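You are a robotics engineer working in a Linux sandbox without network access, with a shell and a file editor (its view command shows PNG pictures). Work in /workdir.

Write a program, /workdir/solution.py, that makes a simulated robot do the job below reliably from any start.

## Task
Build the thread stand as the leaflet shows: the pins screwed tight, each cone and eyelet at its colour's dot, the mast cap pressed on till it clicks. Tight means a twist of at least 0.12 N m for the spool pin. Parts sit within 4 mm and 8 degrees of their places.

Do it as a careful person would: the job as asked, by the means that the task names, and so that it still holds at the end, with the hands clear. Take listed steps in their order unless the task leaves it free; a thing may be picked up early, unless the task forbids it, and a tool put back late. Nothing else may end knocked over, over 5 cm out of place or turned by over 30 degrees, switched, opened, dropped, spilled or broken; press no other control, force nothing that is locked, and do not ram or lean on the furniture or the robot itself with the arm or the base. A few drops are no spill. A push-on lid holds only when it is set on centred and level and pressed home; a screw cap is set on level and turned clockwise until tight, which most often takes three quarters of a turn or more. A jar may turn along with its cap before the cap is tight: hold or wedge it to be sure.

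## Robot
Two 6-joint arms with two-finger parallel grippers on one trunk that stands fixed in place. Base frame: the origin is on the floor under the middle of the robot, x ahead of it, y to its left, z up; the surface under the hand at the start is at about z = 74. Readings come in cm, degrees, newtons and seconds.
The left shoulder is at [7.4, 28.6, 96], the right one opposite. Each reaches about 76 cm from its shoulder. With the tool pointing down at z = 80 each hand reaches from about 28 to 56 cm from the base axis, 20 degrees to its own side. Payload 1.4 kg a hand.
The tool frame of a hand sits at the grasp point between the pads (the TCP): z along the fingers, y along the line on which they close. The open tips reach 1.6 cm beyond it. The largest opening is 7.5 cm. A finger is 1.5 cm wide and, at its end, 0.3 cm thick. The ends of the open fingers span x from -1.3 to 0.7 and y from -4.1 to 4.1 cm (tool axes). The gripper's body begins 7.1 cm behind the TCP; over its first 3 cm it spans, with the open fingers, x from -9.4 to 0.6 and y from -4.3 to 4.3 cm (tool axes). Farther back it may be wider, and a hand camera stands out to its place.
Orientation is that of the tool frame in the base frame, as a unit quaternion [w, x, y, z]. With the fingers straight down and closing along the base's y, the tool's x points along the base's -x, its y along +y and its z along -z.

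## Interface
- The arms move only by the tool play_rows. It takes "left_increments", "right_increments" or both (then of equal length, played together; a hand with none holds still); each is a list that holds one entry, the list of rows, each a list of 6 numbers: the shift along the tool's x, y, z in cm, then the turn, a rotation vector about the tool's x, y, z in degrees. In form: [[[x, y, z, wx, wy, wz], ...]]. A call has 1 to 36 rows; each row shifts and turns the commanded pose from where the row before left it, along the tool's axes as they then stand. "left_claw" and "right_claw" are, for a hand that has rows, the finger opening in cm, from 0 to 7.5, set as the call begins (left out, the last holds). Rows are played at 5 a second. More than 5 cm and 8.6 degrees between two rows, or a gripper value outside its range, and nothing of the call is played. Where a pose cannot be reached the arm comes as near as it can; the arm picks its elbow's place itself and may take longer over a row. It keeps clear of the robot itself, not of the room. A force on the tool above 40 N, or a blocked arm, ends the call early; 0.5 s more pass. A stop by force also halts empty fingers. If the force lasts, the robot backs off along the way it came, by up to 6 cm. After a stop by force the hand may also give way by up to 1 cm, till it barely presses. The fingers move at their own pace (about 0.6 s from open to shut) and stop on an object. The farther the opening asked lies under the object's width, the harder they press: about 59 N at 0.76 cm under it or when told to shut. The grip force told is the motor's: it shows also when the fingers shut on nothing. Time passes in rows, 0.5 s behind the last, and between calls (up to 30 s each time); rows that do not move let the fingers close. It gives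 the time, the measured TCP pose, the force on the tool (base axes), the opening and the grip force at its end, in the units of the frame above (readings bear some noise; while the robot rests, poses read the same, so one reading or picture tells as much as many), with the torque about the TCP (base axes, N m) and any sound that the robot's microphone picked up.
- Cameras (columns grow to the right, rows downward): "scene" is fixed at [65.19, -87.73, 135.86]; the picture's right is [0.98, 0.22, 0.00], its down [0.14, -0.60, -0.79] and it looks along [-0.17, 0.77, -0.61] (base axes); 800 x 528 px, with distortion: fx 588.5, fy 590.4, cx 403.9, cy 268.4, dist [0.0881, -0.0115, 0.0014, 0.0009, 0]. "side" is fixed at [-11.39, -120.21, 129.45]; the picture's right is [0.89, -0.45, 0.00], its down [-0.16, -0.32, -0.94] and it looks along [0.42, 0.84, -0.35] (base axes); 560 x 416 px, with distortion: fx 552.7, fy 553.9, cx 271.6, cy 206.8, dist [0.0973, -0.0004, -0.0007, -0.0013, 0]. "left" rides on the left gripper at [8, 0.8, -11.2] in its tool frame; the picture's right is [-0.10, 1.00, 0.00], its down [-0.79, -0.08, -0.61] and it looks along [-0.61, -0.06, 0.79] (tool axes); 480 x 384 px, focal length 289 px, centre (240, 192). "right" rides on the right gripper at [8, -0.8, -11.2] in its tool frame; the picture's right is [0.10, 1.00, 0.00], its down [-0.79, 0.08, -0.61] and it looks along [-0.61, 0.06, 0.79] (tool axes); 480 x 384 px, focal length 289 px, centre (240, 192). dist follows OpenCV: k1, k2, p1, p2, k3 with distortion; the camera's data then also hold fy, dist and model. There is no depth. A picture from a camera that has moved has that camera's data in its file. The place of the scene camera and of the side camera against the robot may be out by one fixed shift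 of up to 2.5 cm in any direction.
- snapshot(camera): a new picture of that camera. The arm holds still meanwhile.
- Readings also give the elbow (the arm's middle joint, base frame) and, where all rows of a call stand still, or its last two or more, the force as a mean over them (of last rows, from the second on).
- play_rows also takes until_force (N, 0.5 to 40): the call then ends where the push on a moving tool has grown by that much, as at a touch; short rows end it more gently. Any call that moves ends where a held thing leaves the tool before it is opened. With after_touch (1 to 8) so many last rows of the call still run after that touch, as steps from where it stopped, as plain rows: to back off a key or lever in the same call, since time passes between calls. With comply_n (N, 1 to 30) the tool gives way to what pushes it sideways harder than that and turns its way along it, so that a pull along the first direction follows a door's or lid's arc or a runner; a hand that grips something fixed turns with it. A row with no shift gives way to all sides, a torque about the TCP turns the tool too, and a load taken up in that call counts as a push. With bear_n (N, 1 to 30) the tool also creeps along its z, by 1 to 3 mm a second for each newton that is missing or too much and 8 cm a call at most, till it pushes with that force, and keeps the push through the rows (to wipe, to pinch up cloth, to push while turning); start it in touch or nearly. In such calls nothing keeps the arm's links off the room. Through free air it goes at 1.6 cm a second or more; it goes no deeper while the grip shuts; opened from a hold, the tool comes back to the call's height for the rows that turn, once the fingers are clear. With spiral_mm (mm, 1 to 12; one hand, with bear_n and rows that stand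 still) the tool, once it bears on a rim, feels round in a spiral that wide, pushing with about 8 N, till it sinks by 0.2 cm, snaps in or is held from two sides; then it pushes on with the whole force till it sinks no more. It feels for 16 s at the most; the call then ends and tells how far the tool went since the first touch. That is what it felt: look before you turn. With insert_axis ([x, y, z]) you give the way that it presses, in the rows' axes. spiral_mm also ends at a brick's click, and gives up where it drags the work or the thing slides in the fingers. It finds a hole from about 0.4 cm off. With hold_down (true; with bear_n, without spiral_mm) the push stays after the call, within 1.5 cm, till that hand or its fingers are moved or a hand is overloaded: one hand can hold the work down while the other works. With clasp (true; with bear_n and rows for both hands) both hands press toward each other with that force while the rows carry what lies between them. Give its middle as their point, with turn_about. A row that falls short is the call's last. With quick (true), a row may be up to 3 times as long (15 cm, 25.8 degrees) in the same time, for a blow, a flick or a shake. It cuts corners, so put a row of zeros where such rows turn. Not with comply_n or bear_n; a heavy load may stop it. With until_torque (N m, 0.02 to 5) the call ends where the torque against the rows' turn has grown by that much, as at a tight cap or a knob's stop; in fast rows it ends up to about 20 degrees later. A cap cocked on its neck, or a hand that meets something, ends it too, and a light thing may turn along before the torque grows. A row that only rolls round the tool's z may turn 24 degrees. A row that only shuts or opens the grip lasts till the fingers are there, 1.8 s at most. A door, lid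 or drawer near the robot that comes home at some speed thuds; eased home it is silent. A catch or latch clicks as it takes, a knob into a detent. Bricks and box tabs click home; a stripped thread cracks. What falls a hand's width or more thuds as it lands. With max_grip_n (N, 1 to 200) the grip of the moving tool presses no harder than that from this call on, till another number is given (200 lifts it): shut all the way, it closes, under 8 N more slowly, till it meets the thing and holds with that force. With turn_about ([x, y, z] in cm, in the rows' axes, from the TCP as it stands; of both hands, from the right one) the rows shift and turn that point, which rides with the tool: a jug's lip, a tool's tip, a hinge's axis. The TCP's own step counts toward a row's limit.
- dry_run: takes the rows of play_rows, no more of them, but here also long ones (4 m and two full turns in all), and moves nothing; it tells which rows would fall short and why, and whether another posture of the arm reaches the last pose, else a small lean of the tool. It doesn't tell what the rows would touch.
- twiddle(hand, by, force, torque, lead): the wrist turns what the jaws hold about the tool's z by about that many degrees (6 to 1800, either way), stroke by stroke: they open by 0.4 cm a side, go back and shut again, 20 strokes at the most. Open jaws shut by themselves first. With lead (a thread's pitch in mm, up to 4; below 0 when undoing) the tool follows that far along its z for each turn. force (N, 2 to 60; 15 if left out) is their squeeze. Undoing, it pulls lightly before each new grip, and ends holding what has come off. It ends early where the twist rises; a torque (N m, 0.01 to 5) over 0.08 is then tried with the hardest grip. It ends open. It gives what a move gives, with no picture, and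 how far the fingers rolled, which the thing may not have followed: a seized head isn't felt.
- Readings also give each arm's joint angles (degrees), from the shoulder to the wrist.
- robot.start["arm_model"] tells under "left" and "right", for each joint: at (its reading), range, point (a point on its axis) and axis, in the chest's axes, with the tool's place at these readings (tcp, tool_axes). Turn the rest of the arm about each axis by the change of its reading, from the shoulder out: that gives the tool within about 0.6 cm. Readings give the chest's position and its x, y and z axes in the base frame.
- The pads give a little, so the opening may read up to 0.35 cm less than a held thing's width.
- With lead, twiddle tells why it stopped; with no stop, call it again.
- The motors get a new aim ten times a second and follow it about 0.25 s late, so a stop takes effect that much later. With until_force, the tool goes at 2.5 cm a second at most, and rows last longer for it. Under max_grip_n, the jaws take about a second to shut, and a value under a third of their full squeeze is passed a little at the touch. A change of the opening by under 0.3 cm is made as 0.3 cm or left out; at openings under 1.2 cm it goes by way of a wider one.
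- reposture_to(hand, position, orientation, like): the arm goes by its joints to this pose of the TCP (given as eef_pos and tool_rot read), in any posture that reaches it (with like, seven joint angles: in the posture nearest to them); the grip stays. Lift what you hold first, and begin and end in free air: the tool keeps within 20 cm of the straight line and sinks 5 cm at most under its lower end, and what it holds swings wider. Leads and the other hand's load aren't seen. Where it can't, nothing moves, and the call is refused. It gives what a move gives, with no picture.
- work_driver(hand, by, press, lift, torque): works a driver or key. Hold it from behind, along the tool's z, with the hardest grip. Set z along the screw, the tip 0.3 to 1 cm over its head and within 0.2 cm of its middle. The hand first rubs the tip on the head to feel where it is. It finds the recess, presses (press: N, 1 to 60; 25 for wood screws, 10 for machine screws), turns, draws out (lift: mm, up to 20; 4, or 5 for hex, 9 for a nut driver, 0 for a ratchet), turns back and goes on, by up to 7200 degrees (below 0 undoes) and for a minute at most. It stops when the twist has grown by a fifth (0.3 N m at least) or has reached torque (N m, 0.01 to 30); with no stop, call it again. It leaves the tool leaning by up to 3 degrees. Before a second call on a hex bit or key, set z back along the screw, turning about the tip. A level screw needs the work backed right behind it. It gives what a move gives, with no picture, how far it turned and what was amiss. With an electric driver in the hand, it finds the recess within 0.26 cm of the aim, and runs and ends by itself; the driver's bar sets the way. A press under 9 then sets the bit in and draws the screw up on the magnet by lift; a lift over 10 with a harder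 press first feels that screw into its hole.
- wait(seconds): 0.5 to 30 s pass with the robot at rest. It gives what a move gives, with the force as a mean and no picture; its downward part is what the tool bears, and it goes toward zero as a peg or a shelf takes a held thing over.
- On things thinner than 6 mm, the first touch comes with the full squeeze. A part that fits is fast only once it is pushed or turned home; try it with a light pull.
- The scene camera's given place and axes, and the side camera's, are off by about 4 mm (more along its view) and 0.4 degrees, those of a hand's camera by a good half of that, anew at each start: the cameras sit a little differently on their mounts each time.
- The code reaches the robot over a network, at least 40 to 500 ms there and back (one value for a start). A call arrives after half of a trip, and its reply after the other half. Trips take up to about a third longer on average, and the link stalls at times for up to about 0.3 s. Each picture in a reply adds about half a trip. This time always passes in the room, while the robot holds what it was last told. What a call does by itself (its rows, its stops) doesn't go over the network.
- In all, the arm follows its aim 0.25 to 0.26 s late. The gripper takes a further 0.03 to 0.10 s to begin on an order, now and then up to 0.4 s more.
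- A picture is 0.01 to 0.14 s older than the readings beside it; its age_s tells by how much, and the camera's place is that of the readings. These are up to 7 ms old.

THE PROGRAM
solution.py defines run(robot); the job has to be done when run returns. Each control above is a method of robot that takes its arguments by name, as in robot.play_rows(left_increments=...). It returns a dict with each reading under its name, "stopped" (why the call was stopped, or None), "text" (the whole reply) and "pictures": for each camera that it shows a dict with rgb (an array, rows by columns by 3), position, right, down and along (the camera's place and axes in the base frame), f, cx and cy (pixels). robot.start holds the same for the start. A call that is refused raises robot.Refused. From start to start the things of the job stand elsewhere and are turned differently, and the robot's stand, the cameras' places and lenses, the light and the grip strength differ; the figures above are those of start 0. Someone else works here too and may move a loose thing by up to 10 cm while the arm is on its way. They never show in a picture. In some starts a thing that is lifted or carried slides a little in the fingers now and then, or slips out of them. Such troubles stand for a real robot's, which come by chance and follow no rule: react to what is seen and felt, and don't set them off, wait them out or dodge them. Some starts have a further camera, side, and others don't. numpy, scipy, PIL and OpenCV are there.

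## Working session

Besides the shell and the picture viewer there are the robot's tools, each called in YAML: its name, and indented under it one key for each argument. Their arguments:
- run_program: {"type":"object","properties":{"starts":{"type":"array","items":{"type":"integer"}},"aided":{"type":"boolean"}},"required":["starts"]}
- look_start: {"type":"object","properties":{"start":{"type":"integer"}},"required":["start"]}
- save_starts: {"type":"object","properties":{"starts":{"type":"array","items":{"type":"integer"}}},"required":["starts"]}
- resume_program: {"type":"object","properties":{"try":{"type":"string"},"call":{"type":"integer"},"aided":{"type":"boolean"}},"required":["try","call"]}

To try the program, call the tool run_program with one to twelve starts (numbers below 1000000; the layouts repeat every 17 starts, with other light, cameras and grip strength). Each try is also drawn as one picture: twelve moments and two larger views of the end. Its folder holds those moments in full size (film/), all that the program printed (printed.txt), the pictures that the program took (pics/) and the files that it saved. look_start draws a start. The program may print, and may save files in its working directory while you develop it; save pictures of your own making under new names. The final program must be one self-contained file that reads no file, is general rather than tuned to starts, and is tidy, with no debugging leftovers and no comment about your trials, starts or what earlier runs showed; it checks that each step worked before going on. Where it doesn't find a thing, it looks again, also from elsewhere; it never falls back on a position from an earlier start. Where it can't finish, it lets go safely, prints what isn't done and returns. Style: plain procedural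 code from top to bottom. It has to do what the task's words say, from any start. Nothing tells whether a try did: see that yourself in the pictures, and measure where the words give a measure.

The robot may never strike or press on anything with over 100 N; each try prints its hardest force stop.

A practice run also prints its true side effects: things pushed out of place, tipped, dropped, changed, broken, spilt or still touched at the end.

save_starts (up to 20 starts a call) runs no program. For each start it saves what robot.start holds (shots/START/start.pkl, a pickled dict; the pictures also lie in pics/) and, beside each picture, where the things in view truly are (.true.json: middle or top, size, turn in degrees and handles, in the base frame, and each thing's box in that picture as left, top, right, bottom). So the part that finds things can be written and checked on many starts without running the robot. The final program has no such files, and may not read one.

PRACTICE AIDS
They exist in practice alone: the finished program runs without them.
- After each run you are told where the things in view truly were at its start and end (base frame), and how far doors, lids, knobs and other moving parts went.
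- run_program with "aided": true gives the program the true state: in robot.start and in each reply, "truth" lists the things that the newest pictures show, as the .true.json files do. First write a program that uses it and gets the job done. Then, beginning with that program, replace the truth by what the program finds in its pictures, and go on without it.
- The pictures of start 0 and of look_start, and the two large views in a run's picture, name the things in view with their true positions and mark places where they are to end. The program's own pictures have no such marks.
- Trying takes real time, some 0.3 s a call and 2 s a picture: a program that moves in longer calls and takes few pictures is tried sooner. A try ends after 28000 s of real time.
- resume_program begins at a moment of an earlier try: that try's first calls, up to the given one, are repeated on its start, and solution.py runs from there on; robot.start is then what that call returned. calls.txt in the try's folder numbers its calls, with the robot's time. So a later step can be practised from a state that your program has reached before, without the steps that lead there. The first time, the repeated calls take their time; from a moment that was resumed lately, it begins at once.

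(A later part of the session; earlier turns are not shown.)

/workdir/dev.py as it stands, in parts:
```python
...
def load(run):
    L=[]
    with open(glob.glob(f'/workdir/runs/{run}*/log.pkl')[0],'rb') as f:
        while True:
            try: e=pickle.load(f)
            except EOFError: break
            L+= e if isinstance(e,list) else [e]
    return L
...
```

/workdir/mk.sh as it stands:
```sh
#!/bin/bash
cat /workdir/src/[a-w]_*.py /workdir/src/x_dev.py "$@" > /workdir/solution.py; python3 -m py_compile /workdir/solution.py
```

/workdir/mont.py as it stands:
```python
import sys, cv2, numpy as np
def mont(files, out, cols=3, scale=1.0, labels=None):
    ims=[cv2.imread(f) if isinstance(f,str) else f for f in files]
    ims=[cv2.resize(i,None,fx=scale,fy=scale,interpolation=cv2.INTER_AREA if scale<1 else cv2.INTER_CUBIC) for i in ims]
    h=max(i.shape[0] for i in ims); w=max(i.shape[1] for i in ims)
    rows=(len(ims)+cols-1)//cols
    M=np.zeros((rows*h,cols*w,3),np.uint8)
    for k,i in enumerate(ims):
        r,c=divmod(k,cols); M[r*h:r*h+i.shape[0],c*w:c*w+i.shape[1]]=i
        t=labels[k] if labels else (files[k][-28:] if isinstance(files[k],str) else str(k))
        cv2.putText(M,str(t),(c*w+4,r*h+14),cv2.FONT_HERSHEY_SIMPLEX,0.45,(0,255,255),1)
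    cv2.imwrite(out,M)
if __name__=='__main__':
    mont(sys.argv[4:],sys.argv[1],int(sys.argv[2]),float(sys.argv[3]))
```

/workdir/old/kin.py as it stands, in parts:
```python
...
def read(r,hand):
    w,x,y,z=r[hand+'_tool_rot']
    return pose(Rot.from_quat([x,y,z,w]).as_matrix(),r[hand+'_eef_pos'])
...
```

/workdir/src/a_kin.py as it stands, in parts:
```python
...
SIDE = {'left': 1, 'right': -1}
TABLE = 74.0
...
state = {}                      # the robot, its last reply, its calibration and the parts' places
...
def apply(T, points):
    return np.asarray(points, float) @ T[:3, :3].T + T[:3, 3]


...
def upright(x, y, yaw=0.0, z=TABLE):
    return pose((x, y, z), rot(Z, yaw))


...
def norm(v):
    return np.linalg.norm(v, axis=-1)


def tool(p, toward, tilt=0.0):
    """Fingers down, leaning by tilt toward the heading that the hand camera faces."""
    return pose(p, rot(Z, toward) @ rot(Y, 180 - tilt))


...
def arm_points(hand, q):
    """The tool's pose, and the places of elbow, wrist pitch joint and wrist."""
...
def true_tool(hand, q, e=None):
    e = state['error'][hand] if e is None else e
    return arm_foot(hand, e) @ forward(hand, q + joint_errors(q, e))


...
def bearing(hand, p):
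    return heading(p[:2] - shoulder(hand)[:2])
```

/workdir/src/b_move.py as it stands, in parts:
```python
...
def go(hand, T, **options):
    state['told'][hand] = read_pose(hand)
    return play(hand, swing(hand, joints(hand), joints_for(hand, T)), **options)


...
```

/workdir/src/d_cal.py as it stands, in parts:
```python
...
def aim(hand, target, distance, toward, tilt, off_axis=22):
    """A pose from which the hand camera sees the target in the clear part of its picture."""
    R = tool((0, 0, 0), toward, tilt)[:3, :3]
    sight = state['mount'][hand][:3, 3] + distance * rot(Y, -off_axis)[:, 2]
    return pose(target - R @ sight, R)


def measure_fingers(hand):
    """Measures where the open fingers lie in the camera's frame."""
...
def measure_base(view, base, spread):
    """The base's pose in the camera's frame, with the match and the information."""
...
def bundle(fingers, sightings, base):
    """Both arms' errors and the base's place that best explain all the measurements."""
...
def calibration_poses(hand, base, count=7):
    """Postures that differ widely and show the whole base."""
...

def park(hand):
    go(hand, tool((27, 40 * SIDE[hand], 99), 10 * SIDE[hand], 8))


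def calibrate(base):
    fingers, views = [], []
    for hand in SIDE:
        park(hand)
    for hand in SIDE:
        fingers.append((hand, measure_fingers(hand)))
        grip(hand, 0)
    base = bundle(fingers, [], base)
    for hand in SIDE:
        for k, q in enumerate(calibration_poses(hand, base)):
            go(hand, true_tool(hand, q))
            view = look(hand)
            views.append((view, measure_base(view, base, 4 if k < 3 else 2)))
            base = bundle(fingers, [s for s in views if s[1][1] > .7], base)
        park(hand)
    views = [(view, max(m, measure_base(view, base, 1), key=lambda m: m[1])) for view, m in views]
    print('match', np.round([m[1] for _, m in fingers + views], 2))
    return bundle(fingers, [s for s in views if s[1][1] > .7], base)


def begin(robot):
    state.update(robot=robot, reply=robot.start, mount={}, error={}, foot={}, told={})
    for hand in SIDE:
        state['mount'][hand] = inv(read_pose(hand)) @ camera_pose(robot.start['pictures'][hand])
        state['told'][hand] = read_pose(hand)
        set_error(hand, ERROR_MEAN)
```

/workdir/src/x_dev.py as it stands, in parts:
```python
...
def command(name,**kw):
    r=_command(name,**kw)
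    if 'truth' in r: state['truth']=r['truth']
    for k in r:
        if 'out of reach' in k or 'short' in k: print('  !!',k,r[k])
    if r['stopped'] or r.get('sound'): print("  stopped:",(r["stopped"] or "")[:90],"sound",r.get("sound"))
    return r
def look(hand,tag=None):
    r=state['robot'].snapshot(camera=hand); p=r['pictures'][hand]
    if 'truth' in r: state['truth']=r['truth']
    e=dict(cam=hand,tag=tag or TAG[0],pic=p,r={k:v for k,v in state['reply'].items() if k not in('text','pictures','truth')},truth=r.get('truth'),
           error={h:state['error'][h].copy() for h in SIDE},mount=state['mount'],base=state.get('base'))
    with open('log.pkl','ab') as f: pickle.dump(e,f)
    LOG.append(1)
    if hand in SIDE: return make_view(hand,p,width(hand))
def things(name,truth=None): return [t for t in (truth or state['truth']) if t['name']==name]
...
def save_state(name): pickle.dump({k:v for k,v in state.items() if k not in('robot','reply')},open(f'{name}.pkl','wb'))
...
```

```bash
cd /workdir && cat > f6.py <<'E'
from dev import *
D=pickle.load(open('runs/020_start15/dry.pkl','rb'))
import collections,re
print(collections.Counter(re.sub(r'[\d.]+','#',d[3])[:110].replace('left','right') for d in D))
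D=[d for d in D if 'every' in d[3] or 'body' in d[3]]
bad=np.array(['body' in d[3] for d in D])
rows=[]
for h,T,q,t in D:
    _,el,bend,wr=arm_points(h,q)
    m=re.search(r'short by ([\d.]+) cm',t)
    rows.append((apply(T,[8,0,-11.2]),apply(T,[-7,0,-9]),wr,bend,T[:3,3],float(m.group(1)) if m else 0,q,h))
import matplotlib; matplotlib.use('Agg'); import matplotlib.pyplot as plt
fig,ax=plt.subplots(2,4,figsize=(16,8))
for k,n in enumerate(['cam','body','wrist','bend']):
    P=np.array([r[k] for r in rows]); sg=np.array([SIDE[r[7]] for r in rows])
    for a,j in ((ax[0,k],2),(ax[1,k],1)):
        y=P[:,j]*(sg if j==1 else 1); a.scatter(P[~bad,0],y[~bad],s=7,c='g'); a.scatter(P[bad,0],y[bad],s=5,c='r'); a.set_title(n); a.grid(); a.set_xlim(0,35)
plt.tight_layout(); plt.savefig('v/a.png',dpi=90)
E
python3 f6.py
```

```text
Counter({'every row is in reach': 499, "right hand would fall short: row # (row #: the arm would meet the robot's body; short by # cm and # degrees; n": 127, "right hand would fall short: row # (row #: the arm would meet the robot's body; short by # cm and # degrees; no": 64, "right hand would fall short: row # (row #: the arm would meet the robot's body; short by # cm and # degrees; a": 4, "right hand would fall short: row # (row #: the arm would meet the robot's body; short by # cm and # degrees; an": 3, 'right hand would fall short: row # (row #: joint # at its end (# is at the shoulder); short by # cm and # degr': 2, 'right hand would fall short: row # (row #: joint # at its end (# is at the shoulder); short by # cm and # degre': 1})Traceback (most recent call last):
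  File "/workdir/f6.py", line 12, in <module>
    import matplotlib; matplotlib.use('Agg'); import matplotlib.pyplot as plt
    ^^^^^^^^^^^^^^^^^
ModuleNotFoundError: No module named 'matplotlib'
```

View /workdir/v/a.png

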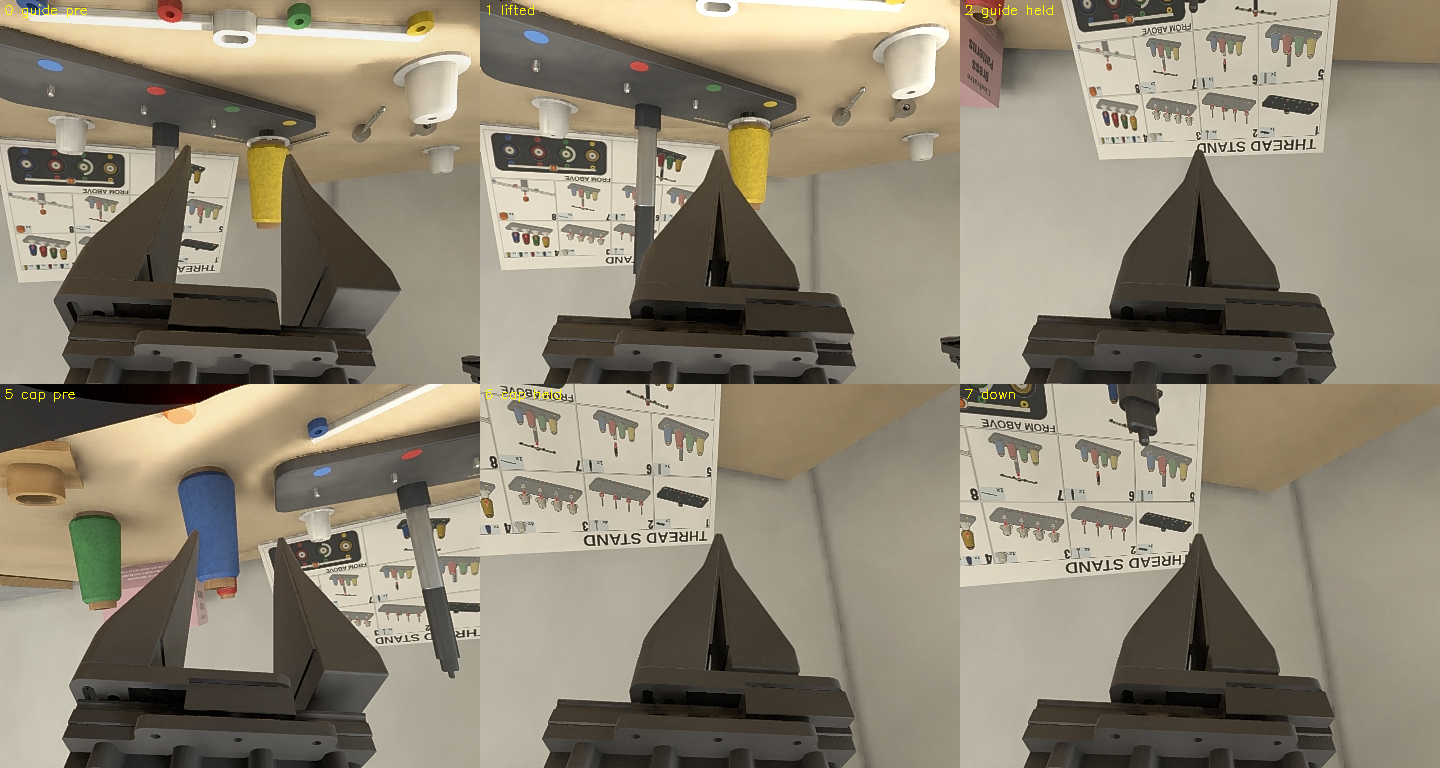

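```bash
cd /workdir && sed -i '/^import matplotlib/,$d' f6.py && cat >> f6.py <<'E'
from scipy.optimize import differential_evolution
P=np.array([[r[0],r[1],r[2],r[3],r[4]] for r in rows]); Ts=np.array([d[1] for d in D]); Q=np.array([r[6] for r in rows])
def dist(x):
    lo,hi=np.array([-50,-x[3],x[1]]),np.array([x[0],x[3],x[2]])
    PP=P.copy(); PP[:,0]=Ts[:,:3,:3]@np.array([x[9],0,x[10]])+Ts[:,:3,3]
    return norm(np.maximum(np.maximum(lo-PP,PP-hi),0))-x[4:9]
def cost(x):
    d=dist(x).min(1); return np.mean(1/(1+np.exp(-np.clip(np.where(bad,d,-d)/.3,-30,30))))
r=differential_evolution(cost,[(10,18),(75,90),(86,96),(30,50),(1,8),(0,8),(2,9),(2,9),(0,4),(6,11),(-15,-10)],seed=1,maxiter=150,popsize=10)
print(r.x,r.fun); d=dist(r.x); m=d.min(1); wrong=(m<0)!=bad; print(wrong.sum(),np.bincount(d.argmin(1)[bad]))
for i in np.where(wrong)[0]: print(bad[i],round(m[i],1),d[i].argmin(),rows[i][5],Q[i].round(0),P[i,0],P[i,2])
E
python3 f6.py | tail -40
```

```text
Counter({'every row is in reach': 499, "right hand would fall short: row # (row #: the arm would meet the robot's body; short by # cm and # degrees; n": 127, "right hand would fall short: row # (row #: the arm would meet the robot's body; short by # cm and # degrees; no": 64, "right hand would fall short: row # (row #: the arm would meet the robot's body; short by # cm and # degrees; a": 4, "right hand would fall short: row # (row #: the arm would meet the robot's body; short by # cm and # degrees; an": 3, 'right hand would fall short: row # (row #: joint # at its end (# is at the shoulder); short by # cm and # degr': 2, 'right hand would fall short: row # (row #: joint # at its end (# is at the shoulder); short by # cm and # degre': 1})
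[ 16.89  81.34  86.55  42.88   2.14   7.09   6.     8.48   4.     7.1  -12.92] 0.06319662256450229
34 [61 85  2  2 48]
False -1.2 4 0 [ 34.  -8. 145.  41.   4.  63.] [ 11.9  -13.21  94.47] [ 22.33 -18.92 100.96]
False -0.7 1 0 [-64.  50.  80.  43.  15.  66.] [32.92 -3.12 85.54] [ 26.17 -11.05  94.21]
False -1.3 1 0 [-65.  12. 155.   5. -43. -78.] [  9.66 -49.54  79.52] [ 14.59 -48.05  92.04]
True 4.5 0 3.3 [  7. -55. 163.  22.  29.  22.] [ 15.09 -27.55  91.49] [ 17.09 -28.65 104.83]
False -0.9 4 0 [ 52.  25. 110.  55.  -4.  22.] [ 15.07 -10.12  96.52] [26.47 -3.45 99.5 ]
True 1.8 1 3.8 [ 65.  24. 142.  21.  16. -69.] [25.54 41.99 89.02] [16.13 51.58 90.69]
False -0.5 4 0 [  9.   3. 149.  33.   2. -22.] [ 14.24 -33.66  91.94] [ 25.31 -27.08  96.12]
True 2.4 4 2.2 [-59.  36. 125.  43. -17.  33.] [ 21.74 -40.46  90.69] [ 20.59 -53.88  89.29]
True 0.2 4 1.6 [ 24.  -0. 151.  29.  -0. -26.] [ 15.72 -31.7   91.16] [ 23.61 -22.17  96.66]
True 0.6 1 4.6 [-42.  11. 153.   3.  24.  61.] [ 24.02 -36.02  82.24] [ 21.7  -44.19  92.79]
False -1.2 4 0 [-55.  31. 112.  46.   4. -28.] [13.88  7.9  92.31] [25.57  2.   95.75]
True 0.4 0 15.8 [-29.   3. 157.  15.  -4. -41.] [10.18 18.84 87.28] [21.63 21.42 94.02]
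True 1.0 4 17.4 [ 60. -17. 157.  11.  27.  40.] [  8.98 -15.78  87.84] [ 15.18 -14.35  99.79]
True 0.1 4 2.0 [-63.  30. 109.  36.  -2. -22.] [13.89  5.17 90.32] [22.84 -2.49 97.  ]
False -2.6 1 0 [  61.   30.  109.   46.  -17. -104.] [33.05 -1.98 88.33] [23.2   0.77 97.2 ]
True 0.2 4 2.3 [ -8. -23. 166.  21. -17. -47.] [ 12.1  -37.97  87.16] [ 19.02 -31.8   97.03]
False -1.7 4 0 [-61.  17. 117.  43.  -7. -69.] [ 9.93  0.33 94.12] [ 21.43   1.99 101.06]
False -0.6 4 0 [-49.  42.  90.  67.  22. -47.] [18.62 -0.21 97.67] [32.1   0.3  96.49]
False -1.0 4 0 [ 55.  34.  97.  52. -16.  77.] [15.63  6.89 96.98] [28.09  1.89 98.76]
True 1.5 4 2.9 [ 48.  27. 128.  35.   0.  -3.] [ 16.6  -18.96  89.44] [24.86 -8.7  92.59]
False -0.9 4 0 [-32.   4. 136.  44.   5. -53.] [13.87 12.77 96.07] [ 25.94  17.5  100.  ]
False -1.5 4 0 [ 21.  16. 130.  55. -10.  24.] [ 16.27 -19.73  97.41] [ 29.76 -20.93  97.7 ]
True 3.7 4 6.8 [-31. -55. 154.  47. -30. -37.] [ 9.3  23.59 94.51] [ 14.27  24.96 107.04]
False -0.0 0 0 [-42.  22. 135.  22.  -2. -73.] [15.5   5.49 86.92] [26.06 11.62 92.78]
False -3.2 1 0 [ 75.  56.  62.  61.  25. -94.] [32.11 14.04 97.52] [18.87 16.85 97.27]
False -1.2 1 0 [-63.  12. 126.  42.  -4.  86.] [29.76 11.2  95.74] [ 18.79   4.68 100.29]
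False -0.1 0 0 [ 42.  16. 139.  16.   4.  26.] [ 14.6  -15.67  86.71] [ 25.5  -12.63  94.14]
True 0.6 0 15.3 [ 43.  -7. 157.   8.   2.   5.] [ 12.5  -22.7   87.34] [ 20.04 -17.05  97.07]
False -0.7 4 0 [ 35. -10. 158.  20.   7.  30.] [ 9.42 39.1  88.93] [20.11 39.82 97.21]
True 2.3 4 5.8 [ 15. -53. 150.  56.  20.  33.] [  8.27 -24.67  96.98] [ 15.08 -27.54 108.33]
False -1.7 1 0 [ 59.  12. 158.   6.  48.  84.] [11.68 47.62 78.4 ] [15.35 45.76 91.3 ]
False -1.9 4 0 [ 50. -18. 153.  28.   9.  25.] [ 8.24 39.56 91.83] [ 17.21  43.57 101.15]
True 1.0 1 4.2 [ -3.  14. 154.  18.   9. -52.] [15.69 18.83 88.56] [24.27 28.9  91.44]
True 0.2 1 2.1 [-18. -12. 160.  18.  23.  59.] [ 19.9  -26.44  86.42] [ 21.47 -34.94  96.85]
```

```bash
cd /workdir && sed -i '/^def dist/,$d' f6.py && cat >> f6.py <<'E'
sg=np.array([SIDE[r[7]] for r in rows])
def dist(x):
    lo,hi=np.array([-50,-x[3],x[1]]),np.array([x[0],x[3],x[2]])
    pts=np.array([[x[4],s*x[6],x[5]] for s in(1,-1)]+[[x[4]-1.5,s*x[6],x[5]-x[7]] for s in(1,-1)]+[[-x[8],s*x[9],z] for s in(1,-1) for z in(-6.5,-x[10])]+[[1,s*x[9],z] for s in(1,-1) for z in (-7,-x[10])]+[[0,0,1.6],[-4.4,0,-16.6]])
    PP=np.einsum('nij,kj->nki',Ts[:,:3,:3],pts)+Ts[:,None,:3,3]
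    e=np.maximum(lo-PP,PP-hi); d=np.where(e.max(2)>0,norm(np.maximum(e,0)),e.max(2))-x[11]; d[:,-1]-=x[12]
    col=np.hypot(PP[...,0]-6,PP[...,1]-30*sg[:,None])-x[13]; col=np.where(PP[...,2]>85,col,9)
    return np.minimum(d,col)
def cost(x):
    d=dist(x).min(1); return np.mean(1/(1+np.exp(-np.clip(np.where(bad,d,-d)/.2,-30,30))))
r=differential_evolution(cost,[(10,18),(78,86),(84,94),(35,48),(7,12),(-13,-8),(1,4),(1,6),(7,11),(3,7),(8,13),(0,3),(1,6),(3,10)],seed=1,maxiter=300,popsize=8)
print(r.x,r.fun); d=dist(r.x); m=d.min(1); wrong=(m<0)!=bad; print(wrong.sum(),np.bincount(d.argmin(1)[bad]))
for i in np.where(wrong)[0]: print(bad[i],round(m[i],1),d[i].argmin(),rows[i][5],Q[i].round(0),P[i,0],P[i,2])
E
python3 f6.py | tail -n +2
```

```text
[ 13.13  78.96  88.56  37.75   8.57 -13.     1.92   4.28   8.87   6.68   8.     3.     5.53   5.41] 0.06267614423921046
39 [31 15 22 15 28  5  9  8 16 12 19  8  1  9]
True 0.0 10 1.8 [ -1.  15. 144.  38. -14.  38.] [ 16.78 -21.57  93.37] [ 27.01 -30.43  93.81]
False -1.1 8 0 [ 34. -15. 155.  13. -29. -44.] [ 20.99 -25.67  87.8 ] [ 21.51 -19.36  99.77]
True 0.1 2 3.3 [-14.   7. 157. -10. -18. -33.] [19.07 21.96 82.52] [26.3  25.04 93.54]
False -1.1 8 0 [  1. -26. 157.  37. -18. -55.] [15.3  22.08 91.56] [ 20.51  30.15 101.11]
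False -2.5 3 0 [ 17. -48. 136.  48.   7.   7.] [ 12.15 -27.13 102.49] [ 17.25 -26.51 115.02]
True 1.4 5 5.7 [ -69.   25.  143.   30.  -47. -114.] [ 10.58 -52.52  77.04] [ 13.6  -50.27  90.04]
False -3.0 0 0 [ 77.  21. 117.  23.  35.  59.] [ 7.93  2.51 87.55] [13.91  3.71 99.63]
True 2.1 9 3.8 [ 65.  24. 142.  21.  16. -69.] [25.54 41.99 89.02] [16.13 51.58 90.69]
True 3.4 10 2.2 [-59.  36. 125.  43. -17.  33.] [ 21.74 -40.46  90.69] [ 20.59 -53.88  89.29]
True 0.4 2 4.1 [ 24.  13. 152. -12.   5.  10.] [ 18.86 -22.29  82.35] [ 27.23 -20.41  92.82]
True 1.5 11 4.6 [-42.  11. 153.   3.  24.  61.] [ 24.02 -36.02  82.24] [ 21.7  -44.19  92.79]
True 0.0 10 4.5 [-46.  12. 150.  15.   6.  66.] [ 24.96 -34.18  86.15] [ 20.71 -45.03  93.05]
True 1.1 11 0.4 [-37.  17. 149.  19. -10.  62.] [ 24.85 -29.47  88.5 ] [ 22.61 -42.48  91.52]
False -0.8 0 0 [-24.  12. 149.  24.   1. -12.] [ 12.03 -35.65  88.93] [ 24.63 -38.28  93.13]
False -1.8 0 0 [ 40.  19. 137.  22.   1.  15.] [ 15.12 -18.21  87.87] [ 26.1  -12.94  93.8 ]
False -2.2 0 0 [-69.  40.  84.  49. -36. -78.] [ 14.94 -11.98  88.26] [ 21.55 -10.63 100.  ]
False -1.7 4 0 [  61.   30.  109.   46.  -17. -104.] [33.05 -1.98 88.33] [23.2   0.77 97.2 ]
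False -1.4 0 0 [-33.  14. 146.  22.   0. -12.] [ 13.04 -37.73  88.38] [ 24.75 -42.17  93.54]
True 1.1 8 0.4 [-34.   3. 138.  44.   7. -52.] [ 12.36 -46.8   96.25] [ 24.76 -42.68  99.82]
True 0.6 11 0.4 [-36.   8. 147.  32. -11.  59.] [ 24.   -29.04  92.66] [ 22.6  -42.25  95.3 ]
False -1.8 1 0 [-66.  57.  67.  54.  -1. -37.] [14.62 -7.87 87.96] [ 25.24 -13.93  93.76]
True 0.1 2 4.7 [-47.  24. 132.  23. -25. -87.] [18.78  3.4  82.76] [25.52  9.25 92.94]
False -3.6 0 0 [ 76.  11. 131.  21.  39.  64.] [ 7.67 -2.34 86.97] [13.22 -1.81 99.31]
True 0.5 10 0.4 [ 14.   7. 147.  36.  -6.  29.] [12.65 38.44 92.58] [25.41 34.87 95.41]
True 4.5 7 4.9 [ 59.  13. 143.  24.  20.  93.] [ 9.78 55.29 84.86] [17.99 49.84 94.15]
False -2.7 1 0 [ 37.  -2. 151.  26.  21.  76.] [ 14.2  -12.18  87.39] [ 21.49 -18.22  97.08]
True 2.6 12 5.7 [  45.    7.  132.   46.  -33. -100.] [ 29.69 -16.9   88.96] [ 23.82 -12.44 100.32]
True 0.6 8 5.7 [-60.  37.  93.  50.  17. -92.] [ 14.5  -12.29  97.01] [25.97 -5.3  98.7 ]
False -2.1 0 0 [-42.  22. 135.  22.  -2. -73.] [15.5   5.49 86.92] [26.06 11.62 92.78]
False -1.7 6 0 [-63.  12. 126.  42.  -4.  86.] [29.76 11.2  95.74] [ 18.79   4.68 100.29]
False -0.5 8 0 [ 34. -16. 151.  28.  -5. -14.] [ 14.61 -27.39  92.24] [ 21.28 -19.73 101.19]
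False -2.9 0 0 [ 42.  16. 139.  16.   4.  26.] [ 14.6  -15.67  86.71] [ 25.5  -12.63  94.14]
False -1.0 1 0 [ 35. -10. 158.  20.   7.  30.] [ 9.42 39.1  88.93] [20.11 39.82 97.21]
False -1.1 11 0 [ 59.  12. 158.   6.  48.  84.] [11.68 47.62 78.4 ] [15.35 45.76 91.3 ]
True 0.1 8 3.0 [  15.  -20.  153.   52.  -15. -106.] [ 25.28 -35.26  92.68] [ 19.89 -26.23 101.21]
False -1.8 0 0 [ 42.  24. 134.  27.  -2.  17.] [ 14.22 -17.57  87.9 ] [ 25.89 -12.2   92.16]
True 0.4 3 6.3 [-57.  38. 109.  13. -16. -35.] [18.9  -0.26 82.58] [27.17 -3.22 92.89]
True 2.4 10 2.7 [-71.  13. 133.  49. -17.  48.] [ 21.02 -41.79  97.39] [ 14.11 -53.43  97.76]
False -0.5 8 0 [ 65.  24. 108.  30.   0.   1.] [17.33 -5.33 92.11] [ 21.75   3.7  101.18]
```

```bash
cd /workdir && sed -i '/^sg=/,$d' f6.py && cat >> f6.py <<'E'
from scipy.optimize import minimize
sg=np.array([SIDE[r[7]] for r in rows])
def dist(x):
    lo,hi=np.array([-50,-x[3],x[1]]),np.array([x[0],x[3],x[2]])
    pts=np.array([[x[4],0,x[5]],[x[7],0,x[8]],[-4.4,x[10],x[11]],[-4.4,-x[10],x[11]],[0,0,0],[-4.4,0,-16.6]]); R=np.array([x[6],x[9],x[12],x[12],x[13],x[14]])
    PP=np.einsum('nij,kj->nki',Ts[:,:3,:3],pts)+Ts[:,None,:3,3]
    e=np.maximum(lo-PP,PP-hi); d=np.where(e.max(2)>0,norm(np.maximum(e,0)),e.max(2))-R
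    col=np.hypot(np.maximum(np.hypot(PP[...,0]-6,PP[...,1]-30*sg[:,None])-x[15],0),np.maximum(np.maximum(PP[...,2]-x[16],85-PP[...,2]),0))-R
    return np.c_[d,col]
x0=np.array([14,79,85,42,9,-12,3.5,3,-12,4,2,-9,6,4,5,4,100.]); sd=np.array([2,3,3,4,2,2,1,3,3,2,2,2,2,2,2,2,5.])
def cost(x,s=.4):
    d=dist(x).min(1); return np.logaddexp(0,np.where(bad,d,-d)/s).sum()+.5*(((x-x0)/sd)**2).sum()
best=min((minimize(cost,x0+sd*np.random.default_rng(k).normal(size=17)*.7,method='BFGS') for k in range(8)),key=lambda r:r.fun); r=best
print(r.x,r.fun); d=dist(r.x); m=d.min(1); wrong=(m<0)!=bad; print(wrong.sum(),np.bincount(d.argmin(1)[bad]))
for i in np.where(wrong&(abs(m)>.6))[0]: print(bad[i],round(m[i],1),d[i].argmin(),rows[i][5],Q[i].round(0),P[i,0],P[i,2])
E
python3 f6.py | tail -n +2
```

```text
[ 14.45  80.71  85.18  42.26   8.87 -13.06   3.25   4.8  -14.22   5.51   2.26  -5.71   7.27   4.75   5.04   3.51  97.62] 63.94830232716334
28 [41 39 59 43 10  0  1  5]
False -1.0 3 0 [-57.   8. 128.  40.   7.  62.] [26.53 16.92 94.03] [ 20.86   6.84 101.08]
False -2.0 2 0 [  61.   30.  109.   46.  -17. -104.] [33.05 -1.98 88.33] [23.2   0.77 97.2 ]
False -0.7 0 0 [ 76.  11. 131.  21.  39.  64.] [ 7.67 -2.34 86.97] [13.22 -1.81 99.31]
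False -1.6 3 0 [-63.  12. 126.  42.  -4.  86.] [29.76 11.2  95.74] [ 18.79   4.68 100.29]
```

```bash
cd /workdir
python3 - <<'E'
p='src/d_cal.py'; s=open(p).read()
a=s.index("def park(hand):"); b=s.index("def begin(robot):")
s=s[:a]+'''def park(hand):
    go(hand, tool((27, 40 * SIDE[hand], 99), 10 * SIDE[hand], 8))


def survey(hand):
    """Pictures of the hand's half of the table."""
    views = []
    for x, y, tilt, distance in ((32, 45, -6, 36), (44, 38, 8, 38), (62, 40, 26, 42), (64, 10, 26, 42),
                                 (46, 6, 10, 38), (31, -4, -6, 36), (32, 22, -6, 36)):
        target = np.array([x, y * SIDE[hand], TABLE])
        go(hand, aim(hand, target, distance, .6 * bearing(hand, target), tilt), claw=0)
        views.append(look(hand))
    return views


def calibrate(hand, fingers, sightings, base):
    for k, q in enumerate(calibration_poses(hand, base)):
        go(hand, true_tool(hand, q))
        view = look(hand)
        sightings.append((view, measure_base(view, base, 4 if k < 3 else 2)))
        base = bundle(fingers, [s for s in sightings if s[1][1] > .7], base)
    park(hand)
    return base


'''+s[b:]
open(p,'w').write(s)
E
cat > src/t14.py <<'E'
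def run(robot):
    begin(robot); state['truth']=state['truth0']=robot.start['truth']; fingers=[]; views=[]
    for hand in SIDE: park(hand)
    TAG[0]='fingers'
    for hand in SIDE: fingers.append((hand, measure_fingers(hand)))
    TAG[0]='survey'
    for hand in SIDE: views+=survey(hand); park(hand)
    t=things('thread stand base',state['truth0'])[0]; base=bundle(fingers,[],upright(t['centre'][0]+1,t['centre'][1]-1,t['yaw']+2)); S=[]
    TAG[0]='cal'
    for hand in SIDE: base=calibrate(hand,fingers,S,base)
    S=[(view, max(m, measure_base(view, base, 1), key=lambda m: m[1])) for view, m in S]
    base=state['base']=bundle(fingers,[s for s in S if s[1][1]>.7],base); save_state('cal')
    print((100*np.array([m[1] for _, m in fingers+S])).astype(int),base[:2,3]-t['centre'][:2])
E
./mk.sh src/t14.py
```

```text
(no output)
```

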